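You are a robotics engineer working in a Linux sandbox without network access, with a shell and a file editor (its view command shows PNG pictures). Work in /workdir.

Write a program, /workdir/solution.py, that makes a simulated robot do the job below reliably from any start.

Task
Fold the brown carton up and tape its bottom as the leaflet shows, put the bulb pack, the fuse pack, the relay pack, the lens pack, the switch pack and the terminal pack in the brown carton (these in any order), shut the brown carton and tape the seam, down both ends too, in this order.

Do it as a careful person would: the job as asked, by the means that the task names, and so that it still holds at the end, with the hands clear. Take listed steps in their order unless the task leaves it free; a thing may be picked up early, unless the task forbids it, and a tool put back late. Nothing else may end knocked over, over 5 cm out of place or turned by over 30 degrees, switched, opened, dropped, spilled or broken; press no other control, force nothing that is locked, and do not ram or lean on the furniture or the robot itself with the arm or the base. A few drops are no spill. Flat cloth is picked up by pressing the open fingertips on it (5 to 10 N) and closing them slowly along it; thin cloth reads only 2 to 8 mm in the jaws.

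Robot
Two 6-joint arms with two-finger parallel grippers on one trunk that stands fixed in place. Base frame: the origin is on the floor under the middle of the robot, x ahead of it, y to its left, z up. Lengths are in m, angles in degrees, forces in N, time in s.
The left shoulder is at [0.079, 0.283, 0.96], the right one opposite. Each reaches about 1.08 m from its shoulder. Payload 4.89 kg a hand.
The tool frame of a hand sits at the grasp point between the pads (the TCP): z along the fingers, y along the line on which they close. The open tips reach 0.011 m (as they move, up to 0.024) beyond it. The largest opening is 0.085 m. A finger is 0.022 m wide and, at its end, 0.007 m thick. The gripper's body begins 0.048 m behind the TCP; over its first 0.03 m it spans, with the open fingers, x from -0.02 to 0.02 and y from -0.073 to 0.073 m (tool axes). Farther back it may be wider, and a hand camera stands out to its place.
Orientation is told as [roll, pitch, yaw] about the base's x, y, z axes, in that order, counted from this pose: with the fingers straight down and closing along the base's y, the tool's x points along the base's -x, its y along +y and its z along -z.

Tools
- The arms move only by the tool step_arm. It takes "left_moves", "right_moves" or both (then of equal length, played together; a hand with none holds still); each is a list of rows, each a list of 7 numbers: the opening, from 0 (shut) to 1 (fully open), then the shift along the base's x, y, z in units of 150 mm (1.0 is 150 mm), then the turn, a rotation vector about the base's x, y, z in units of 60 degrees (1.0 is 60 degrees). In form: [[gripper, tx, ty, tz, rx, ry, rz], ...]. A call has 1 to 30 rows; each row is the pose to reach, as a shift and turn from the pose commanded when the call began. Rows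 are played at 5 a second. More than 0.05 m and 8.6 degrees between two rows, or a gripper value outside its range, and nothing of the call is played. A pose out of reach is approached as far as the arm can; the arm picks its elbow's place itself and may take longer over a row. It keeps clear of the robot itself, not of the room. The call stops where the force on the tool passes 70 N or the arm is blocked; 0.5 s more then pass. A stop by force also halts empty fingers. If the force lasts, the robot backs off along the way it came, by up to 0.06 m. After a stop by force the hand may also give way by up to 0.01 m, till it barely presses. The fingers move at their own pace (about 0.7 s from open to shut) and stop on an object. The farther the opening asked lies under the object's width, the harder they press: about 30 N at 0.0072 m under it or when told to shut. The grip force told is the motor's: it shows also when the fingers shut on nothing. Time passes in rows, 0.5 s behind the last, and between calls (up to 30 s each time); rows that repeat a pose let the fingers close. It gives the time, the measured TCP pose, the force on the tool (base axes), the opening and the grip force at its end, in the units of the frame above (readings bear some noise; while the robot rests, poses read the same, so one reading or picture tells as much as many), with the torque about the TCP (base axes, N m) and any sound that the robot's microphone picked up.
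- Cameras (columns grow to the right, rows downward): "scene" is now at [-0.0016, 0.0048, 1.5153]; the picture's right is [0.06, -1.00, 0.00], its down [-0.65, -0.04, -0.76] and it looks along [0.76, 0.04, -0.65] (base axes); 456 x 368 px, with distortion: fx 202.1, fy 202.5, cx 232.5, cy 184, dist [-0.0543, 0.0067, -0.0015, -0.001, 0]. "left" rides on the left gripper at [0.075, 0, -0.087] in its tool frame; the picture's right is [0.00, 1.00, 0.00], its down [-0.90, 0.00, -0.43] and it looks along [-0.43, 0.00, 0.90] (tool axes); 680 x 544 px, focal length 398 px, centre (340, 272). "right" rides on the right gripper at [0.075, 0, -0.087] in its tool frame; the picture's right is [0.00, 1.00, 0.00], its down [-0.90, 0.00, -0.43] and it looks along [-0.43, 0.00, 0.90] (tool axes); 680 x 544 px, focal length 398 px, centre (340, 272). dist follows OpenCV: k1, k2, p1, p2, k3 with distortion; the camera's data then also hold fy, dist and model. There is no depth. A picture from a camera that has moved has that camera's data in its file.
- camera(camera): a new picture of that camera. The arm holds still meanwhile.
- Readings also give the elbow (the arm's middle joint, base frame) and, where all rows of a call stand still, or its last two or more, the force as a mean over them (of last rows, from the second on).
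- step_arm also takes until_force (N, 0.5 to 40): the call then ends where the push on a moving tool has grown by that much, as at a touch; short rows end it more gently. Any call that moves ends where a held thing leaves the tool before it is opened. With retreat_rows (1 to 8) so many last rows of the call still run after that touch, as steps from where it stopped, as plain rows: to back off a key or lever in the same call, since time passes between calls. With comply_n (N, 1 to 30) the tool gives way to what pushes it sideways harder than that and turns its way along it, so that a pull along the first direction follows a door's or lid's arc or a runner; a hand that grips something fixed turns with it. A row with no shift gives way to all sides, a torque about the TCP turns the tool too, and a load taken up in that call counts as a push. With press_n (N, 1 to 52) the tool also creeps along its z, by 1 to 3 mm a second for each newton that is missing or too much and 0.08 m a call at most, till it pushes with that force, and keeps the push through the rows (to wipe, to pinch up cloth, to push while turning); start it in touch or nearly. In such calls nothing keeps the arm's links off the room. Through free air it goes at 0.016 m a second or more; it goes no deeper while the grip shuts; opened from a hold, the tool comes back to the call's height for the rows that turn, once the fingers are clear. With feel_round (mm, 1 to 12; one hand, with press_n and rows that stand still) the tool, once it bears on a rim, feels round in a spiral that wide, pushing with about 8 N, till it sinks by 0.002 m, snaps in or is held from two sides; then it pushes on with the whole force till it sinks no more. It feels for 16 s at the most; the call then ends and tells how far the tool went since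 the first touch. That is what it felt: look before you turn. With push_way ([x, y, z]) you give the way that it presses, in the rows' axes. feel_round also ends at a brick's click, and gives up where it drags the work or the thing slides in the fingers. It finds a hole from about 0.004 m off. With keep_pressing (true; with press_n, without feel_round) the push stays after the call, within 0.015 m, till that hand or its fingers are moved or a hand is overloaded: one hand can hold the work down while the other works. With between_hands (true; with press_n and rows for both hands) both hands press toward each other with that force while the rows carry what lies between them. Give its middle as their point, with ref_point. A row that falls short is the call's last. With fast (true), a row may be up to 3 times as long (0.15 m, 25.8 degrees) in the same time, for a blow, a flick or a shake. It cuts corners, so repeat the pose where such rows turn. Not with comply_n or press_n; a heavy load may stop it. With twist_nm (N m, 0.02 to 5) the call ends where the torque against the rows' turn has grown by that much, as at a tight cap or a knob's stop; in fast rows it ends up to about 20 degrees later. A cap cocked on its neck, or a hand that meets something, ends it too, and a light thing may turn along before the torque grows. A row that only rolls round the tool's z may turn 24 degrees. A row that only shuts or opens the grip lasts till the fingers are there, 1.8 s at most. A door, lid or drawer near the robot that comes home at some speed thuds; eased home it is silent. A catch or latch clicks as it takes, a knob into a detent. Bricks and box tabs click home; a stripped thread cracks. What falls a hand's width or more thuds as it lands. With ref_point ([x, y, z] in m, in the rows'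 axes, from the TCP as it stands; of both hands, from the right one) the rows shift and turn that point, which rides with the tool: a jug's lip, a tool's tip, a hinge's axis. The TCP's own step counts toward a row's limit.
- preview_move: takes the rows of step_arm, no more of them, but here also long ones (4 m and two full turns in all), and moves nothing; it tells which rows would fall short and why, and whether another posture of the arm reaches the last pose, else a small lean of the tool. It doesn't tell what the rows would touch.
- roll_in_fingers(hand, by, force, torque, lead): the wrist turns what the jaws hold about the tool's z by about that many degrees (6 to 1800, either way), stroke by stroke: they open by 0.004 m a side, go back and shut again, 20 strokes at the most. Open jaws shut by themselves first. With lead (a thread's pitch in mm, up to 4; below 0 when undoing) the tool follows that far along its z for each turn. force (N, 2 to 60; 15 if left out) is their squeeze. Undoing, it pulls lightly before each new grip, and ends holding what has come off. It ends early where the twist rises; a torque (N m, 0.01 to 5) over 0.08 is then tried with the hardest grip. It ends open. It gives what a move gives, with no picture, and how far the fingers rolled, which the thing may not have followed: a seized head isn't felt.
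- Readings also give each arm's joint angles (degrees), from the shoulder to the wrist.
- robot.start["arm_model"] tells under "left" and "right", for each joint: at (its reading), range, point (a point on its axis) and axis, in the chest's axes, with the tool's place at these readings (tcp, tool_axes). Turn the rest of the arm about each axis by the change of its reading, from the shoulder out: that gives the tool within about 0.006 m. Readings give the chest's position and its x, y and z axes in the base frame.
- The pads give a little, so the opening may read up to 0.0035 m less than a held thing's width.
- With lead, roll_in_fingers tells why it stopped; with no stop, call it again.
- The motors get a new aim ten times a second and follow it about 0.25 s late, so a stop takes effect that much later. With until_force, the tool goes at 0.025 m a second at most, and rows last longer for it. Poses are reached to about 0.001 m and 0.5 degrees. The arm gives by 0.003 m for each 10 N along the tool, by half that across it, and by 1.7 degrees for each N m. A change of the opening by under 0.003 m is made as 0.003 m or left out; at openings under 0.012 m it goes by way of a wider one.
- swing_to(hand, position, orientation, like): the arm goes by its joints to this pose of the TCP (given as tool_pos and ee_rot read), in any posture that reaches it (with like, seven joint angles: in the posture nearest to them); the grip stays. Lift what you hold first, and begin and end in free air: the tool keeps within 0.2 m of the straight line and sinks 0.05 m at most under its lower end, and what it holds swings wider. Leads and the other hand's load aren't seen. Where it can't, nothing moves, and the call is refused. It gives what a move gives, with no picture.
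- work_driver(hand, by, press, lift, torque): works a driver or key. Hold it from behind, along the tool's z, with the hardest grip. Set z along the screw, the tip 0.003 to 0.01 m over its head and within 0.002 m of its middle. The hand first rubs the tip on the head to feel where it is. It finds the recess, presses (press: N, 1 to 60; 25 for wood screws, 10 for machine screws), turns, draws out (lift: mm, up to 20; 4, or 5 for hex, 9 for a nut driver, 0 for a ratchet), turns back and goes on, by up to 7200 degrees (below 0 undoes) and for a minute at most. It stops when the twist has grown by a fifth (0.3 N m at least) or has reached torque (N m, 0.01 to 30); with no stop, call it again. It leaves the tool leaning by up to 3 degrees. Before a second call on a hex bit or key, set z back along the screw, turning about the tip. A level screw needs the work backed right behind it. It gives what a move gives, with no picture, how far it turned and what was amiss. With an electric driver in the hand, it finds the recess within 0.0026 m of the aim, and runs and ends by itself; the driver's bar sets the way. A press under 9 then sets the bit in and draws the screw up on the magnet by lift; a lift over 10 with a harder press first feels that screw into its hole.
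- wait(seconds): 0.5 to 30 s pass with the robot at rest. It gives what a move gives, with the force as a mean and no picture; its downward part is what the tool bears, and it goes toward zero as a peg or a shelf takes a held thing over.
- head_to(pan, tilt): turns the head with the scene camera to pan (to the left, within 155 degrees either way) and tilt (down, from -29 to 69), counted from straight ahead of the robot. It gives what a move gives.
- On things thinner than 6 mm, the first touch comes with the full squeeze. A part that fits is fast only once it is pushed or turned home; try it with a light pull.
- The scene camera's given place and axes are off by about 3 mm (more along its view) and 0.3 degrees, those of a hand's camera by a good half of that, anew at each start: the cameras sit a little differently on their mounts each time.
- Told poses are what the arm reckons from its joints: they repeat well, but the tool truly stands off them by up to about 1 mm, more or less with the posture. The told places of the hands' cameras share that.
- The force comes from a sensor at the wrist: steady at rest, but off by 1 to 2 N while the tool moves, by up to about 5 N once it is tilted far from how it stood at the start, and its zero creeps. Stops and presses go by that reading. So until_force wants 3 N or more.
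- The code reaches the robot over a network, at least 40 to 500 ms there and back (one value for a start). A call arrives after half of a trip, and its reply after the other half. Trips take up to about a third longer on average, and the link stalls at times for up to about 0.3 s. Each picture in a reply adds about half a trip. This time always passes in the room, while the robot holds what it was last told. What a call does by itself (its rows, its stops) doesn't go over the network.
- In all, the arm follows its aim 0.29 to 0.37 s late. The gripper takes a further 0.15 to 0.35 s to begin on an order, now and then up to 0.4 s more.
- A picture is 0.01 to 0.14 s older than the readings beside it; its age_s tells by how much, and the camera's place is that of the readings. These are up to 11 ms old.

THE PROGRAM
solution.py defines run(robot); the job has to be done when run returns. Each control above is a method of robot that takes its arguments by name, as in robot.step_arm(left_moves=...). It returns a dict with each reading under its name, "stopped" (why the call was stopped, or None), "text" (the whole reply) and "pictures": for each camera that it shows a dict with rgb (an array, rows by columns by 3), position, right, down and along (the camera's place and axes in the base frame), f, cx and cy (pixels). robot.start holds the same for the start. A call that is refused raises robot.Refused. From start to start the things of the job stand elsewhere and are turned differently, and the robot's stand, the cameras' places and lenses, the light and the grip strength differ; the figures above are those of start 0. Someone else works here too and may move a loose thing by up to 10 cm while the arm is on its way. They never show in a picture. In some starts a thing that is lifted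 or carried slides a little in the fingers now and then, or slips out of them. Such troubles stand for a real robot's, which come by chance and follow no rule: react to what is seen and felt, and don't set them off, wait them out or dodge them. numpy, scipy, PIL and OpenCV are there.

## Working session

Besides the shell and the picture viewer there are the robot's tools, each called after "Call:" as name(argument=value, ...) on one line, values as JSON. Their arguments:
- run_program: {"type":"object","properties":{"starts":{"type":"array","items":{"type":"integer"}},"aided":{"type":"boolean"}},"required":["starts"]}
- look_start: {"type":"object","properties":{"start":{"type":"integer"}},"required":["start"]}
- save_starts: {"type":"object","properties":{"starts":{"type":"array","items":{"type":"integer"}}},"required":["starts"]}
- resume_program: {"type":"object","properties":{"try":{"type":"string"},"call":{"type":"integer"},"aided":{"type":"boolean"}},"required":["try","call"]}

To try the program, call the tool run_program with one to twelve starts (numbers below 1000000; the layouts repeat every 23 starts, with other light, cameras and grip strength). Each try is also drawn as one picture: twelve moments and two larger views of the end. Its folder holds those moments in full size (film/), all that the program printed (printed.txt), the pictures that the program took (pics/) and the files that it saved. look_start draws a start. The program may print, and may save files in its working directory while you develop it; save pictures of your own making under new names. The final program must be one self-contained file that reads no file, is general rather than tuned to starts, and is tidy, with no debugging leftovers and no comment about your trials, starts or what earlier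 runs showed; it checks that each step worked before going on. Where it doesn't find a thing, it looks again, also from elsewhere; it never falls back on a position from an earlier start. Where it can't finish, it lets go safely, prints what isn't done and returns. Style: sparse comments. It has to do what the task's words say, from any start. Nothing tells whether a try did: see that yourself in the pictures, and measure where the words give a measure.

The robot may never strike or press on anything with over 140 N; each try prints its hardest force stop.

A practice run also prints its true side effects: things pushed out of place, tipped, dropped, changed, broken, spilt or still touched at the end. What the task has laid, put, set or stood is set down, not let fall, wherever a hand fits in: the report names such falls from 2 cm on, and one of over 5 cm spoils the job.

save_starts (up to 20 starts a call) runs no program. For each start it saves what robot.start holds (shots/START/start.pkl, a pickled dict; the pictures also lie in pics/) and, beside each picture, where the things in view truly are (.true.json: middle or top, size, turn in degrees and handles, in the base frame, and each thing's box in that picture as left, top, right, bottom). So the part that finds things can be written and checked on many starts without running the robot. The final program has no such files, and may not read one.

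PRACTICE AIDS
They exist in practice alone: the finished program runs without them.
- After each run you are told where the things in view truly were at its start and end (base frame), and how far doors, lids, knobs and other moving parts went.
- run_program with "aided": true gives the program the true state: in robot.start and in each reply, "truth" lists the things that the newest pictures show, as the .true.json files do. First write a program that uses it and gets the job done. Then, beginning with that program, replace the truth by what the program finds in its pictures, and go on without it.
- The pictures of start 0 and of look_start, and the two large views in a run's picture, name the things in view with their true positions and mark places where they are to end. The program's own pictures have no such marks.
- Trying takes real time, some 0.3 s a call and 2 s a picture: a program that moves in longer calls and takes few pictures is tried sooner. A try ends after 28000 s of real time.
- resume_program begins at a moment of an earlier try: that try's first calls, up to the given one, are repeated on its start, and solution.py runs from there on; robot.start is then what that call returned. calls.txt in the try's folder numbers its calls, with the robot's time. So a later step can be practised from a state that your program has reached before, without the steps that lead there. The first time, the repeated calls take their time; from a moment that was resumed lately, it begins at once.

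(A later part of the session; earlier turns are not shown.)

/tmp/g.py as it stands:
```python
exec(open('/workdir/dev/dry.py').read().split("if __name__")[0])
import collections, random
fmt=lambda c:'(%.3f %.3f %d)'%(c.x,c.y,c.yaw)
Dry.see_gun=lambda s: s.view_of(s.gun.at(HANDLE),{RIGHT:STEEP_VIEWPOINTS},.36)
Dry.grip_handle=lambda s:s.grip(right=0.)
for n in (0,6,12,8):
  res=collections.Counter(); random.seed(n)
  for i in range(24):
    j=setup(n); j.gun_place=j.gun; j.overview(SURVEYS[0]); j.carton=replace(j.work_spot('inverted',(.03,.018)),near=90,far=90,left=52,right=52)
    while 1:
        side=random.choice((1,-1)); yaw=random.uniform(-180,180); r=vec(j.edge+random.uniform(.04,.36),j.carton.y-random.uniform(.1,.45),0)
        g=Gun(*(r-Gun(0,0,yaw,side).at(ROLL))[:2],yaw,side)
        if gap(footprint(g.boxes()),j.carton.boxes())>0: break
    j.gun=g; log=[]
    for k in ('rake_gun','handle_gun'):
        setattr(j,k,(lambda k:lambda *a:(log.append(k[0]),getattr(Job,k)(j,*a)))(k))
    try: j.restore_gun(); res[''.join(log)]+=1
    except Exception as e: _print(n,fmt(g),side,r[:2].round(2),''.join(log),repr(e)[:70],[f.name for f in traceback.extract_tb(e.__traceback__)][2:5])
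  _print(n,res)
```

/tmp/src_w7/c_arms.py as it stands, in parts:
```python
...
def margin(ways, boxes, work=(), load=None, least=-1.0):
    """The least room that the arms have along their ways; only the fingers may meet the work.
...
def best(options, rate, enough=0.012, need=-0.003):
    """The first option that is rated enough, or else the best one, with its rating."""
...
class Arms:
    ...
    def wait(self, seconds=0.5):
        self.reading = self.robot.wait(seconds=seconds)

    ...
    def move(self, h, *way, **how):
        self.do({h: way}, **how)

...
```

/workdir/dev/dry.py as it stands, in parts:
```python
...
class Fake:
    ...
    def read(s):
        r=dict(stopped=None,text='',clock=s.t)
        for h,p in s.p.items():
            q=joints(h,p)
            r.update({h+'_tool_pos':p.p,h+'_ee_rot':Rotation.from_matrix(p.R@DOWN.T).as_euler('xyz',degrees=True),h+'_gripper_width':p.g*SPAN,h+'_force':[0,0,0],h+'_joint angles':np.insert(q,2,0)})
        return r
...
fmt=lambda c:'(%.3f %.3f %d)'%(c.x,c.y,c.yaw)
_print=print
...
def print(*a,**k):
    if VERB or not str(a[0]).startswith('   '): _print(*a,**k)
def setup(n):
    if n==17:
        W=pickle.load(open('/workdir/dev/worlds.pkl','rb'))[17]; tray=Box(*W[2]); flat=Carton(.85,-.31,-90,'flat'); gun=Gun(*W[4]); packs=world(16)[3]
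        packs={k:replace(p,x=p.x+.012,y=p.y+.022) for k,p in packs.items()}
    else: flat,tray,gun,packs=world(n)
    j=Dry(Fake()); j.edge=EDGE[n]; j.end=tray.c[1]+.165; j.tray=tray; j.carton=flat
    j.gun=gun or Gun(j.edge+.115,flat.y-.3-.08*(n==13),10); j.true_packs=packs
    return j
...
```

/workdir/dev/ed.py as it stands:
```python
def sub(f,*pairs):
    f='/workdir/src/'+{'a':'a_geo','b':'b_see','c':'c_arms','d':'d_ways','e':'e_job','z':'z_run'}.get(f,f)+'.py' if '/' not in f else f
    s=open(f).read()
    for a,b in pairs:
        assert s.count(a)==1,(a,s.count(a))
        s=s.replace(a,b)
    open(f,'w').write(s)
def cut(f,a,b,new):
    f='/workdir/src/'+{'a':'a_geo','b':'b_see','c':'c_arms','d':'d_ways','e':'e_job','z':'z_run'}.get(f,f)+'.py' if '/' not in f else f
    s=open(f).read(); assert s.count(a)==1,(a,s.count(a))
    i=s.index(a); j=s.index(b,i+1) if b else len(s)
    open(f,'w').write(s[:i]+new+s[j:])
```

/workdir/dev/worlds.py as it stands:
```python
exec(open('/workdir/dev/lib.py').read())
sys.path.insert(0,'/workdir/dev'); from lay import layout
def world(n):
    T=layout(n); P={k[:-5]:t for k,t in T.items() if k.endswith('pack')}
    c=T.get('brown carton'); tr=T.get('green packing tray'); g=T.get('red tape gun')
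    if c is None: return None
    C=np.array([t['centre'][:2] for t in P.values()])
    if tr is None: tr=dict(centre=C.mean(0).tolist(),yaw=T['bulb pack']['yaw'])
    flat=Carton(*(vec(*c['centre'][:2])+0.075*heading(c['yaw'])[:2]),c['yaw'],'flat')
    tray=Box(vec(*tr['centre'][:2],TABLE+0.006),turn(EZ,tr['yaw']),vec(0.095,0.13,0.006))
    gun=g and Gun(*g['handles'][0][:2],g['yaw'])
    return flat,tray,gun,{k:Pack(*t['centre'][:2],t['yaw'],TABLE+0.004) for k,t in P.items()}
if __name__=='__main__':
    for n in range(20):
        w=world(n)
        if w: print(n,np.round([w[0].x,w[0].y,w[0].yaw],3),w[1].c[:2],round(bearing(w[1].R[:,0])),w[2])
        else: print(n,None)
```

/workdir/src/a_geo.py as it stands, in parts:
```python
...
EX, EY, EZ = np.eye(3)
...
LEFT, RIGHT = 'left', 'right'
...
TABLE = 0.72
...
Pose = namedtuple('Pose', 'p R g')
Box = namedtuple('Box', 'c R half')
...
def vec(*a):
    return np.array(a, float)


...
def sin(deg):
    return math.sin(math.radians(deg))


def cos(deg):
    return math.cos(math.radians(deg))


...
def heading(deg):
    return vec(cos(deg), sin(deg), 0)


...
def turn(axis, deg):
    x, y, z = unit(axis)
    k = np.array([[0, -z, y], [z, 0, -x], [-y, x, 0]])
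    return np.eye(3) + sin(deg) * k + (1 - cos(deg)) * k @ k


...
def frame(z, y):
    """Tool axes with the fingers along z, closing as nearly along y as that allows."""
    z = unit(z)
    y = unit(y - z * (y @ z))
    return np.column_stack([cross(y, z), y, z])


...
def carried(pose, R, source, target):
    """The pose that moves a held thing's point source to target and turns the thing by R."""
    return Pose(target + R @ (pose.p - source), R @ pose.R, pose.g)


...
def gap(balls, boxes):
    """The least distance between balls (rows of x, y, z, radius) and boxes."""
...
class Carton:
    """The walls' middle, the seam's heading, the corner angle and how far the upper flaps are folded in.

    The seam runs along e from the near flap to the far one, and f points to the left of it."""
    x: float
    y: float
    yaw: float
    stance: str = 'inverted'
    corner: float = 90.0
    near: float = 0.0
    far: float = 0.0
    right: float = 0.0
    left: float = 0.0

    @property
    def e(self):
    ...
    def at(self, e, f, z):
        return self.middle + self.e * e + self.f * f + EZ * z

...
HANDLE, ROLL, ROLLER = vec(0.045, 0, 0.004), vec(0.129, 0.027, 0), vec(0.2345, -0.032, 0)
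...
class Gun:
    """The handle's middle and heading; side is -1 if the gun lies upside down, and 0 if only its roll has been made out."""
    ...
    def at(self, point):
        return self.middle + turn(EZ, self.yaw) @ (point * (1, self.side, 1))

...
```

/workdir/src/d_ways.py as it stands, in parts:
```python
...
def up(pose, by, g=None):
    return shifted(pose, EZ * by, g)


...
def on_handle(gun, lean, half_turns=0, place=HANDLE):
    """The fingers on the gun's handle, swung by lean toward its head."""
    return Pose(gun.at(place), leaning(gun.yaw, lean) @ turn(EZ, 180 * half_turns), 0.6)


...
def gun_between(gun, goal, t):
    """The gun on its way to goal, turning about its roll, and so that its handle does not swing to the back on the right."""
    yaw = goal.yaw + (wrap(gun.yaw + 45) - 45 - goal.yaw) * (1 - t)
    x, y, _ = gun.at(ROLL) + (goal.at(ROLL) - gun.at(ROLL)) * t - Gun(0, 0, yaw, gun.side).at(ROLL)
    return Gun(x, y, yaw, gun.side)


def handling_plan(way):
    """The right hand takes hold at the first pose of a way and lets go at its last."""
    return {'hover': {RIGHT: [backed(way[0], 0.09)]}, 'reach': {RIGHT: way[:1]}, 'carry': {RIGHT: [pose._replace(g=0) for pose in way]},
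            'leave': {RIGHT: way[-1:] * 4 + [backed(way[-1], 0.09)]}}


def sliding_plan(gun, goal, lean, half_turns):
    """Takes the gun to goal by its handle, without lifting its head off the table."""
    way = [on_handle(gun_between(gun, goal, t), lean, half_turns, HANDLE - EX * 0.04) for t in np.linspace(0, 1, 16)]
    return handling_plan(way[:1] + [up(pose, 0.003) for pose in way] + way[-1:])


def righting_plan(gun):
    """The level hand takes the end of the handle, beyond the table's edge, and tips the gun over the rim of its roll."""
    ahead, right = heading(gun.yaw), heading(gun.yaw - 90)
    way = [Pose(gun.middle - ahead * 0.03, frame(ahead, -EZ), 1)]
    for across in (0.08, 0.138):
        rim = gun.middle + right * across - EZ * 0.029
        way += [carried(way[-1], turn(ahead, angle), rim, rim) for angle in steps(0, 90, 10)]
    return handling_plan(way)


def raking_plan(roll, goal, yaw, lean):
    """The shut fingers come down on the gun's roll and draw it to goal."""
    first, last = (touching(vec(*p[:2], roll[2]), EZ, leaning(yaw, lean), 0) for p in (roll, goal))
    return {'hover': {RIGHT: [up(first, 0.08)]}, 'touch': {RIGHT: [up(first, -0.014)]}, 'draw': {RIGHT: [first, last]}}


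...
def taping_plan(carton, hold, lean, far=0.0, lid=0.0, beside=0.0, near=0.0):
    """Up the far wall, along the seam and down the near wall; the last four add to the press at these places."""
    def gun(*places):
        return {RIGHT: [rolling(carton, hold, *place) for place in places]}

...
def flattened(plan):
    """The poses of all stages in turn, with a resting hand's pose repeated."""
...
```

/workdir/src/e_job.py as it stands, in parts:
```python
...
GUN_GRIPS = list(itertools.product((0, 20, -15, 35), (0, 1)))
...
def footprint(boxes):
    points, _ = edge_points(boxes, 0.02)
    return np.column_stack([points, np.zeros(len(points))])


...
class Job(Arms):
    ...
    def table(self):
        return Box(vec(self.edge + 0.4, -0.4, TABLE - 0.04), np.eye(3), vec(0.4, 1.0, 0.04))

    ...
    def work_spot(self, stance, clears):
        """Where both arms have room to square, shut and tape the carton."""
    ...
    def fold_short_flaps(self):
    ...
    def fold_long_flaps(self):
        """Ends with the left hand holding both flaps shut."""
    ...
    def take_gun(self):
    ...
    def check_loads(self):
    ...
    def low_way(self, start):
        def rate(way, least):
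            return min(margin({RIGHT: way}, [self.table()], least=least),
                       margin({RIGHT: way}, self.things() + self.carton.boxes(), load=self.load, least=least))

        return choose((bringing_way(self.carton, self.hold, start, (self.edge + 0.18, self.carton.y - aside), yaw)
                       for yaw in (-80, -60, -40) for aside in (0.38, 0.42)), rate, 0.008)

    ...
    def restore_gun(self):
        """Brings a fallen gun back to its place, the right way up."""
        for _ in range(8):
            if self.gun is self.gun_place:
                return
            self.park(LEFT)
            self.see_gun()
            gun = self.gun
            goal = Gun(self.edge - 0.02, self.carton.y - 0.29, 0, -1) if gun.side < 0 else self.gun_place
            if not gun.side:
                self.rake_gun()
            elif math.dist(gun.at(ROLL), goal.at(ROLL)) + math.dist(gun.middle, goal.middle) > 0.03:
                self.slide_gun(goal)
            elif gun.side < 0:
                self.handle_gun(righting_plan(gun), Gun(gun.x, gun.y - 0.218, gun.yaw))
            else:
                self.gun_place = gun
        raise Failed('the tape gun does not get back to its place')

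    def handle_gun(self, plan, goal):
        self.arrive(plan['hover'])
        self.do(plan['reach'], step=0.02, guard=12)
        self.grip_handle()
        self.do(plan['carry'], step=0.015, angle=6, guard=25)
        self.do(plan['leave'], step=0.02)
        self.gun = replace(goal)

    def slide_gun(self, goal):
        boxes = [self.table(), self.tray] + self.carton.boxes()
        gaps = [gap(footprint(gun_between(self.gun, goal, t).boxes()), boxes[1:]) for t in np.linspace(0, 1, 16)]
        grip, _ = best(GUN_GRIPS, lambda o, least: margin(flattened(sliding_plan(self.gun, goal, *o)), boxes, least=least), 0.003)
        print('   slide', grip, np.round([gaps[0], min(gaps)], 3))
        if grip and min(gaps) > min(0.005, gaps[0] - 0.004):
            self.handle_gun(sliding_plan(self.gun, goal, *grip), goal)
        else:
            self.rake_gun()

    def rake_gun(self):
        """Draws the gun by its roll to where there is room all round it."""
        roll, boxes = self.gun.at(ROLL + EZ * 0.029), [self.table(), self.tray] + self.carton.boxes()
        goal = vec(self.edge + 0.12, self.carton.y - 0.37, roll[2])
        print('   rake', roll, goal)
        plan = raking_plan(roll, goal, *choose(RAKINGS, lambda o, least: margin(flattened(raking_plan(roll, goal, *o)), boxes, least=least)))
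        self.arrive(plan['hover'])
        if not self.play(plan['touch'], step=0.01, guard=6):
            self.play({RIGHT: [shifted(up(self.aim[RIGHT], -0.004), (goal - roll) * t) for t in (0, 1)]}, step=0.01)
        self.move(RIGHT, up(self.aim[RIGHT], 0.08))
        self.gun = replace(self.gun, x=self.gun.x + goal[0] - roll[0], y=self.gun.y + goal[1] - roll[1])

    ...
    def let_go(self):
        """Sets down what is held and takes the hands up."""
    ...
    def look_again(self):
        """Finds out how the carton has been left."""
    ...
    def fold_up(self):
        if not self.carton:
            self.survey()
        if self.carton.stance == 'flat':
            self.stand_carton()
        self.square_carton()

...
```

```bash
cd /workdir && sed -i '1s/.*/exec(open("\/workdir\/dev\/dry.py").read().split("\\nif __name__")[0])/' /tmp/g.py && cp /tmp/g.py dev/drygun.py && time python3 dev/drygun.py
```

```text
0 (0.875 -0.251 -34) -1 [ 0.97 -0.35] rhh Failed('FAKE reach right [ 0.608 -0.43   0.749] [-27.8274  82.8884 119 ['<lambda>', 'handle_gun', 'do']
0 (0.941 -0.199 -51) -1 [ 1.   -0.32] rhh Failed('FAKE reach right [ 0.608 -0.43   0.749] [-27.8274  82.8884 119 ['<lambda>', 'handle_gun', 'do']
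0 (1.013 -0.524 175) -1 [ 0.89 -0.49] hh Failed('FAKE reach right [ 0.608 -0.43   0.749] [-27.8274  82.8884 119 ['<lambda>', 'handle_gun', 'do']
0 (0.626 -0.343 -10) -1 [ 0.75 -0.39] hh Failed('FAKE reach right [ 0.608 -0.43   0.749] [-27.8274  82.8884 119 ['<lambda>', 'handle_gun', 'do']
0 (1.000 -0.543 167) 1 [ 0.87 -0.54] rrrrrrrr Failed('the tape gun does not get back to its place') []
0 (1.139 -0.536 -157) -1 [ 1.01 -0.56] rhh Failed('FAKE reach right [ 0.608 -0.43   0.749] [-27.8274  82.8884 119 ['<lambda>', 'handle_gun', 'do']
0 (0.673 -0.677 73) -1 [ 0.74 -0.56] hh Failed('FAKE reach right [ 0.608 -0.43   0.749] [-27.8274  82.8884 119 ['<lambda>', 'handle_gun', 'do']
0 (1.157 -0.499 -147) -1 [ 1.03 -0.55] rhh Failed('FAKE reach right [ 0.608 -0.43   0.749] [-27.8274  82.8884 119 ['<lambda>', 'handle_gun', 'do']
0 (1.009 -0.427 -140) -1 [ 0.89 -0.49] hh Failed('FAKE reach right [ 0.608 -0.43   0.749] [-27.8274  82.8884 119 ['<lambda>', 'handle_gun', 'do']
0 (0.915 -0.707 113) -1 [ 0.89 -0.58] hh Failed('FAKE reach right [ 0.608 -0.43   0.749] [-27.8274  82.8884 119 ['<lambda>', 'handle_gun', 'do']
0 (0.795 -0.306 -19) -1 [ 0.91 -0.37] hh Failed('FAKE reach right [ 0.608 -0.43   0.749] [-27.8274  82.8884 119 ['<lambda>', 'handle_gun', 'do']
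0 (0.621 -0.460 -8) -1 [ 0.74 -0.51] hh Failed('FAKE reach right [ 0.608 -0.43   0.749] [-27.8274  82.8884 119 ['<lambda>', 'handle_gun', 'do']
0 (1.112 -0.590 152) 1 [ 0.99 -0.55] rrrrrrrr Failed('the tape gun does not get back to its place') []
0 (0.929 -0.547 121) -1 [ 0.88 -0.42] hh Failed('FAKE reach right [ 0.608 -0.43   0.749] [-27.8274  82.8884 119 ['<lambda>', 'handle_gun', 'do']
0 (0.734 -0.509 28) -1 [ 0.86 -0.47] hh Failed('FAKE reach right [ 0.608 -0.43   0.749] [-27.8274  82.8884 119 ['<lambda>', 'handle_gun', 'do']
0 (1.038 -0.370 -150) -1 [ 0.91 -0.41] rhh Failed('FAKE reach right [ 0.608 -0.43   0.749] [-27.8274  82.8884 119 ['<lambda>', 'handle_gun', 'do']
0 (0.844 -0.618 124) -1 [ 0.79 -0.5 ] hh Failed('FAKE reach right [ 0.608 -0.43   0.749] [-27.8274  82.8884 119 ['<lambda>', 'handle_gun', 'do']
0 Counter({'h': 4, 'rh': 3})
6 (1.071 -0.506 167) -1 [ 0.95 -0.45] rhh Failed('FAKE reach right [ 0.59  -0.53   0.749] [-46.6673  82.7534 118 ['<lambda>', 'handle_gun', 'do']
6 (0.983 -0.465 147) -1 [ 0.89 -0.37] rrrrrrrr Failed('the tape gun does not get back to its place') []
6 (0.703 -0.495 -59) -1 [ 0.75 -0.62] hh Failed('FAKE reach right [ 0.59  -0.53   0.749] [-46.6673  82.7534 118 ['<lambda>', 'handle_gun', 'do']
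6 (0.852 -0.604 -144) -1 [ 0.73 -0.66] hh Failed('FAKE reach right [ 0.59  -0.53   0.749] [-46.6673  82.7534 118 ['<lambda>', 'handle_gun', 'do']
6 (0.856 -0.370 -4) -1 [ 0.98 -0.41] hh Failed('FAKE reach right [ 0.59  -0.53   0.749] [-46.6673  82.7534 118 ['<lambda>', 'handle_gun', 'do']
6 (0.621 -0.694 32) -1 [ 0.74 -0.65] hh Failed('FAKE reach right [ 0.59  -0.53   0.749] [-46.6673  82.7534 118 ['<lambda>', 'handle_gun', 'do']
6 (0.813 -0.331 -45) -1 [ 0.88 -0.44] rhh Failed('FAKE reach right [ 0.59  -0.53   0.749] [-46.6673  82.7534 118 ['<lambda>', 'handle_gun', 'do']
6 (0.982 -0.584 -160) -1 [ 0.85 -0.6 ] hh Failed('FAKE reach right [ 0.59  -0.53   0.749] [-46.6673  82.7534 118 ['<lambda>', 'handle_gun', 'do']
6 (0.979 -0.571 -145) -1 [ 0.86 -0.62] hh Failed('FAKE reach right [ 0.59  -0.53   0.749] [-46.6673  82.7534 118 ['<lambda>', 'handle_gun', 'do']
6 (1.048 -0.711 141) 1 [ 0.93 -0.65] rrrrrrrr Failed('the tape gun does not get back to its place') []
6 (0.820 -0.433 -10) -1 [ 0.94 -0.48] hh Failed('FAKE reach right [ 0.59  -0.53   0.749] [-46.6673  82.7534 118 ['<lambda>', 'handle_gun', 'do']
6 (0.951 -0.346 -112) -1 [ 0.88 -0.46] rhh Failed('FAKE reach right [ 0.59  -0.53   0.749] [-46.6673  82.7534 118 ['<lambda>', 'handle_gun', 'do']
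6 (1.138 -0.529 173) -1 [ 1.01 -0.49] rhh Failed('FAKE reach right [ 0.59  -0.53   0.749] [-46.6673  82.7534 118 ['<lambda>', 'handle_gun', 'do']
6 (0.880 -0.376 -83) -1 [ 0.87 -0.51] rhh Failed('FAKE reach right [ 0.59  -0.53   0.749] [-46.6673  82.7534 118 ['<lambda>', 'handle_gun', 'do']
6 (0.894 -0.552 -63) -1 [ 0.93 -0.68] hh Failed('FAKE reach right [ 0.59  -0.53   0.749] [-46.6673  82.7534 118 ['<lambda>', 'handle_gun', 'do']
6 (0.732 -0.678 70) -1 [ 0.8  -0.57] hh Failed('FAKE reach right [ 0.59  -0.53   0.749] [-46.6673  82.7534 118 ['<lambda>', 'handle_gun', 'do']
6 Counter({'h': 8})
12 (0.805 -0.231 -83) -1 [ 0.79 -0.36] rhh TypeError("'NoneType' object is not subscriptable") ['<lambda>', 'handle_gun', 'arrive']
12 (0.874 -0.354 -176) -1 [ 0.74 -0.34] rhh TypeError("'NoneType' object is not subscriptable") ['<lambda>', 'handle_gun', 'arrive']
12 (0.744 -0.546 68) -1 [ 0.82 -0.44] hh TypeError("'NoneType' object is not subscriptable") ['<lambda>', 'handle_gun', 'arrive']
12 (0.801 -0.377 65) -1 [ 0.88 -0.27] hh TypeError("'NoneType' object is not subscriptable") ['<lambda>', 'handle_gun', 'arrive']
12 (0.773 -0.456 160) -1 [ 0.66 -0.39] rrrrrrrr Failed('the tape gun does not get back to its place') []
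12 (0.687 -0.552 60) -1 [ 0.77 -0.45] hh TypeError("'NoneType' object is not subscriptable") ['<lambda>', 'handle_gun', 'arrive']
12 (0.681 -0.364 -51) -1 [ 0.74 -0.48] hh TypeError("'NoneType' object is not subscriptable") ['<lambda>', 'handle_gun', 'arrive']
12 (0.814 -0.303 -139) -1 [ 0.7  -0.37] rhh TypeError("'NoneType' object is not subscriptable") ['<lambda>', 'handle_gun', 'arrive']
12 (0.844 -0.357 -166) -1 [ 0.71 -0.36] rhh TypeError("'NoneType' object is not subscriptable") ['<lambda>', 'handle_gun', 'arrive']
12 (0.807 -0.362 -8) -1 [ 0.93 -0.41] hh TypeError("'NoneType' object is not subscriptable") ['<lambda>', 'handle_gun', 'arrive']
12 (0.750 -0.379 148) 1 [ 0.63 -0.33] rrrrrrrr Failed('the tape gun does not get back to its place') []
12 (0.958 -0.310 -115) -1 [ 0.88 -0.42] rhh TypeError("'NoneType' object is not subscriptable") ['<lambda>', 'handle_gun', 'arrive']
12 (0.594 -0.506 50) -1 [ 0.7  -0.42] hh TypeError("'NoneType' object is not subscriptable") ['<lambda>', 'handle_gun', 'arrive']
12 Counter({'h': 10, 'rh': 1})
8 (0.603 -0.520 -1) -1 [ 0.73 -0.55] hh TypeError("'NoneType' object is not subscriptable") ['<lambda>', 'handle_gun', 'arrive']
8 (0.839 -0.467 -9) -1 [ 0.96 -0.51] hh TypeError("'NoneType' object is not subscriptable") ['<lambda>', 'handle_gun', 'arrive']
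8 (1.052 -0.343 -145) -1 [ 0.93 -0.4 ] rhh TypeError("'NoneType' object is not subscriptable") ['<lambda>', 'handle_gun', 'arrive']
8 (0.806 -0.282 -141) -1 [ 0.69 -0.34] rhh TypeError("'NoneType' object is not subscriptable") ['<lambda>', 'handle_gun', 'arrive']
8 (0.782 -0.436 -77) -1 [ 0.78 -0.57] hh TypeError("'NoneType' object is not subscriptable") ['<lambda>', 'handle_gun', 'arrive']
8 (0.910 -0.670 72) -1 [ 0.97 -0.56] hh TypeError("'NoneType' object is not subscriptable") ['<lambda>', 'handle_gun', 'arrive']
8 (0.879 -0.215 -116) -1 [ 0.8  -0.32] rhh TypeError("'NoneType' object is not subscriptable") ['<lambda>', 'handle_gun', 'arrive']
8 (0.806 -0.552 145) -1 [ 0.71 -0.46] rrrrrrrr Failed('the tape gun does not get back to its place') []
8 (1.065 -0.340 -124) -1 [ 0.97 -0.43] rhh TypeError("'NoneType' object is not subscriptable") ['<lambda>', 'handle_gun', 'arrive']
8 (0.924 -0.141 -53) -1 [ 0.98 -0.26] rhh TypeError("'NoneType' object is not subscriptable") ['<lambda>', 'handle_gun', 'arrive']
8 (1.008 -0.153 -104) -1 [ 0.95 -0.27] rhh TypeError("'NoneType' object is not subscriptable") ['<lambda>', 'handle_gun', 'arrive']
8 Counter({'h': 8, 'rh': 5})
real	0m57.052s
user	0m57.020s
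sys	0m0.068s
```

```bash
cd /workdir && python3 - <<'E'
exec(open('/workdir/dev/ed.py').read())
cut('d','def sliding_plan(','def raking_plan(','''def sliding_plan(gun, goal, lean, half_turns):
    """Takes the gun to goal by its handle, without lifting its head off the table."""
    way = [on_handle(gun_between(gun, goal, t), lean, half_turns, HANDLE - EX * 0.04) for t in np.linspace(0, 1, 16)]
    return handling_plan(way[:1] + [up(pose, 0.003) for pose in way] + way[-1:])


def righting_plan(gun):
    """The level hand takes the end of the handle, beyond the table's edge, and turns the gun over its roll."""
    ahead = heading(gun.yaw)
    grasp = Pose(gun.middle - ahead * 0.03, frame(ahead, -EZ), 1)
    return handling_plan([carried(grasp, turn(ahead, a), grasp.p, grasp.p + EZ * (0.083 * sin(a) + 0.029 * (abs(cos(a)) - 1)))
                          for a in range(0, 181, 10)])


''')
E
cat > /tmp/g.py <<'E'
exec(open('/workdir/dev/lib.py').read())
for edge in (.584,.676):
  T=[Box(vec(edge + 0.4, -0.4, TABLE - 0.04), np.eye(3), vec(0.4, 1.0, 0.04))]
  for fl in (1,-1):
    print(edge,fl)
    for y in (-.55,-.62,-.7,-.78):
        r=[]
        for yaw in (20,30,40,50,60):
            P=flattened(righting_plan(Gun(edge-.02,y,yaw,-1)))
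            if fl<0: P={RIGHT:[p._replace(R=p.R@turn(EZ,180)) for p in P[RIGHT]]}
            r.append(round(margin(P,T),3))
        print('  ',y,*r)
E
python3 /tmp/g.py
```

```text
0.584 1
   -0.55 -1.0 -1.0 -1.0 -1.0 -1.0
   -0.62 -1.0 -1.0 -1.0 -1.0 -1.0
   -0.7 -1.0 -1.0 -1.0 -1.0 -1.0
   -0.78 -1.0 -1.0 -1.0 -1.0 -1.0
0.584 -1
   -0.55 -1.0 -0.016 0.006 0.026 0.015
   -0.62 -0.03 -0.006 0.015 0.029 0.015
   -0.7 -0.021 0.002 0.023 0.029 0.015
   -0.78 -0.014 0.008 0.029 0.029 0.015
0.676 1
   -0.55 -0.024 -1.0 -1.0 -1.0 -1.0
   -0.62 -1.0 -1.0 -1.0 -1.0 -1.0
   -0.7 -1.0 -1.0 -1.0 -1.0 -1.0
   -0.78 -1.0 -1.0 -1.0 -1.0 -1.0
0.676 -1
   -0.55 -1.0 -1.0 -0.02 0.003 0.015
   -0.62 -1.0 -1.0 -0.009 0.013 0.015
   -0.7 -1.0 -0.022 0.001 0.023 0.015
   -0.78 -1.0 -0.013 0.009 0.029 0.015
```

```bash
cd /workdir && python3 - <<'E'
exec(open('/workdir/dev/ed.py').read())
sub('d',("gun.middle - ahead * 0.03, frame(ahead, -EZ), 1)","gun.middle - ahead * 0.035, frame(ahead, EZ), 1)"))
sub('e',("Gun(self.edge - 0.02, self.carton.y - 0.29, 0, -1)","Gun(self.edge - 0.014, -0.7, 50, -1)"),("goal.middle) > 0.03:","goal.middle) > 0.025:"),
("self.handle_gun(righting_plan(gun), Gun(gun.x, gun.y - 0.218, gun.yaw))","self.handle_gun(righting_plan(gun), replace(gun, side=1))"))
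cut('e','    def slide_gun(self, goal):','    def rake_gun(','''    def slide_gun(self, goal):
        """Slides the gun as far toward goal as one grip allows."""
        gun, boxes = self.gun, [self.table(), self.tray] + self.carton.boxes()
        gaps = [gap(footprint(gun_between(gun, goal, t).boxes()), boxes[1:]) for t in np.linspace(0, 1, 16)]
        for share in (1, 0.7, 0.4) if min(gaps) > min(0.005, gaps[0] - 0.004) else ():
            stop = gun_between(gun, goal, share)
            grip, _ = best(GUN_GRIPS, lambda o, least: margin(flattened(sliding_plan(gun, stop, *o)), boxes, least=least), 0.003)
            print('   slide', share, grip, np.round([gaps[0], min(gaps)], 3))
            if grip:
                return self.handle_gun(sliding_plan(gun, stop, *grip), stop)
        self.rake_gun()

''')
E
dev/build; sed -i 's/for i in range(24)/for i in range(30)/' dev/drygun.py; python3 dev/drygun.py | cut -c1-150 | tail -20
```

```text
2115 lines
0 (1.112 -0.590 152) 1 [ 0.99 -0.55] rrrrrrrr Failed('the tape gun does not get back to its place') []
0 Counter({'hhh': 11, 'h': 9, 'rhhh': 5, 'rh': 3, 'hh': 1})
6 Counter({'h': 11, 'hhh': 11, 'rhhh': 6, 'hrhhh': 1, 'rhh': 1})
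12 Counter({'h': 12, 'hhh': 10, 'rhhh': 4, 'hhhh': 2, 'hh': 1, 'rhh': 1})
8 Counter({'h': 12, 'hhh': 6, 'rhhh': 6, 'rh': 5, 'hhhh': 1})
```

```bash
cd /workdir && cat > /tmp/g.py <<'E'
exec(open("/workdir/dev/dry.py").read().split("\nif __name__")[0])
for n in (0,12,6,1):
  j=setup(n); home=j.gun; c=replace(j.work_spot('inverted',(.03,.018)),near=90,far=90,left=52,right=52); boxes=[j.table(),j.tray]+c.boxes()
  _print(n,fmt(c),fmt(home))
  for yaw in (125,137,152,170,-150):
    r=vec(j.edge+.12,c.y-.37,0); g=Gun(*(r-Gun(0,0,yaw).at(ROLL))[:2],yaw)
    gaps=[gap(footprint(gun_between(g,home,t).boxes()),boxes[1:]) for t in np.linspace(0,1,16)]
    _print('  ',yaw,round(min(gaps),3),[round(max(margin(flattened(sliding_plan(g,gun_between(g,home,s),*o)),boxes) for o in GUN_GRIPS),3) for s in (1,.7,.4)])
E
python3 /tmp/g.py
```

```text
0 (0.781 -0.140 -48) (0.791 -0.468 10)
   125 0.091 [0.009, 0.009, 0.009]
   137 0.006 [-1.0, 0.009, 0.009]
   152 0.004 [-1.0, 0.009, 0.009]
   170 0.006 [np.float64(-0.001), 0.009, 0.009]
   -150 0.015 [0.009, 0.009, 0.009]
12 (0.689 -0.140 -48) (0.699 -0.629 10)
   125 0.095 [0.009, 0.009, 0.009]
   137 0.096 [-1.0, 0.009, 0.009]
   152 0.089 [-1.0, 0.009, 0.009]
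   170 0.086 [np.float64(0.004), 0.009, 0.009]
   -150 0.072 [0.009, 0.009, 0.009]
6 (0.754 -0.240 -48) (0.791 -0.673 10)
   125 0.097 [0.009, 0.009, 0.009]
   137 0.072 [-1.0, 0.009, 0.009]
   152 0.072 [-1.0, 0.009, 0.009]
   170 0.068 [0.009, 0.009, 0.009]
   -150 0.061 [0.009, 0.009, 0.009]
1 (0.689 -0.180 -48) (0.699 -0.551 10)
   125 0.094 [0.009, 0.009, 0.009]
   137 0.027 [-1.0, 0.009, 0.009]
   152 0.03 [-1.0, 0.009, 0.009]
   170 0.028 [0.009, 0.009, 0.009]
   -150 0.032 [0.009, 0.009, 0.009]
```

```bash
cd /workdir && python3 - <<'E'
exec(open('/workdir/dev/ed.py').read())
sub('e',("min(gaps) > min(0.005, gaps[0] - 0.004)","min(gaps) > min(-0.005, gaps[0] - 0.004)"))
E
cat > dev/e34.py <<'E'
def script(job):
    job.fold_up(); job.fold_short_flaps(); job.fold_long_flaps()
    seed = int(abs(job.carton.y) * 1e5) % 3
    for i in range(3):
        k = ((20, 17, 19), (19, 20, 15), (20, 18, 20))[seed][i]
        try:
            job.take_gun()
            way = job.low_way(job.aim[RIGHT]) + taping_plan(job.carton, job.hold, 50)['behind'][RIGHT]
            job.move(RIGHT, *way[:k + 1], step=0.03)
            job.grip(right=0.4); job.wait(); job.check_loads()
        except Slipped:
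            _print('drop', k, end=' ')
        job.let_go()
        if i == 0: job.look_again()
        n = job.robot.n
        job.restore_gun()
        _print('back after', job.robot.n - n, end='; ')
E
cat dev/trace.txt; echo " restore_gun rake_gun handle_gun" >> dev/trace.txt; dev/build dev/e34.py
```

```text
stand_carton square_carton fold_short_flaps fold_long_flaps shut_again take_gun tape_seam put_gun_down tip_carton open_wide pack_up move_pack let_go
2291 lines
```

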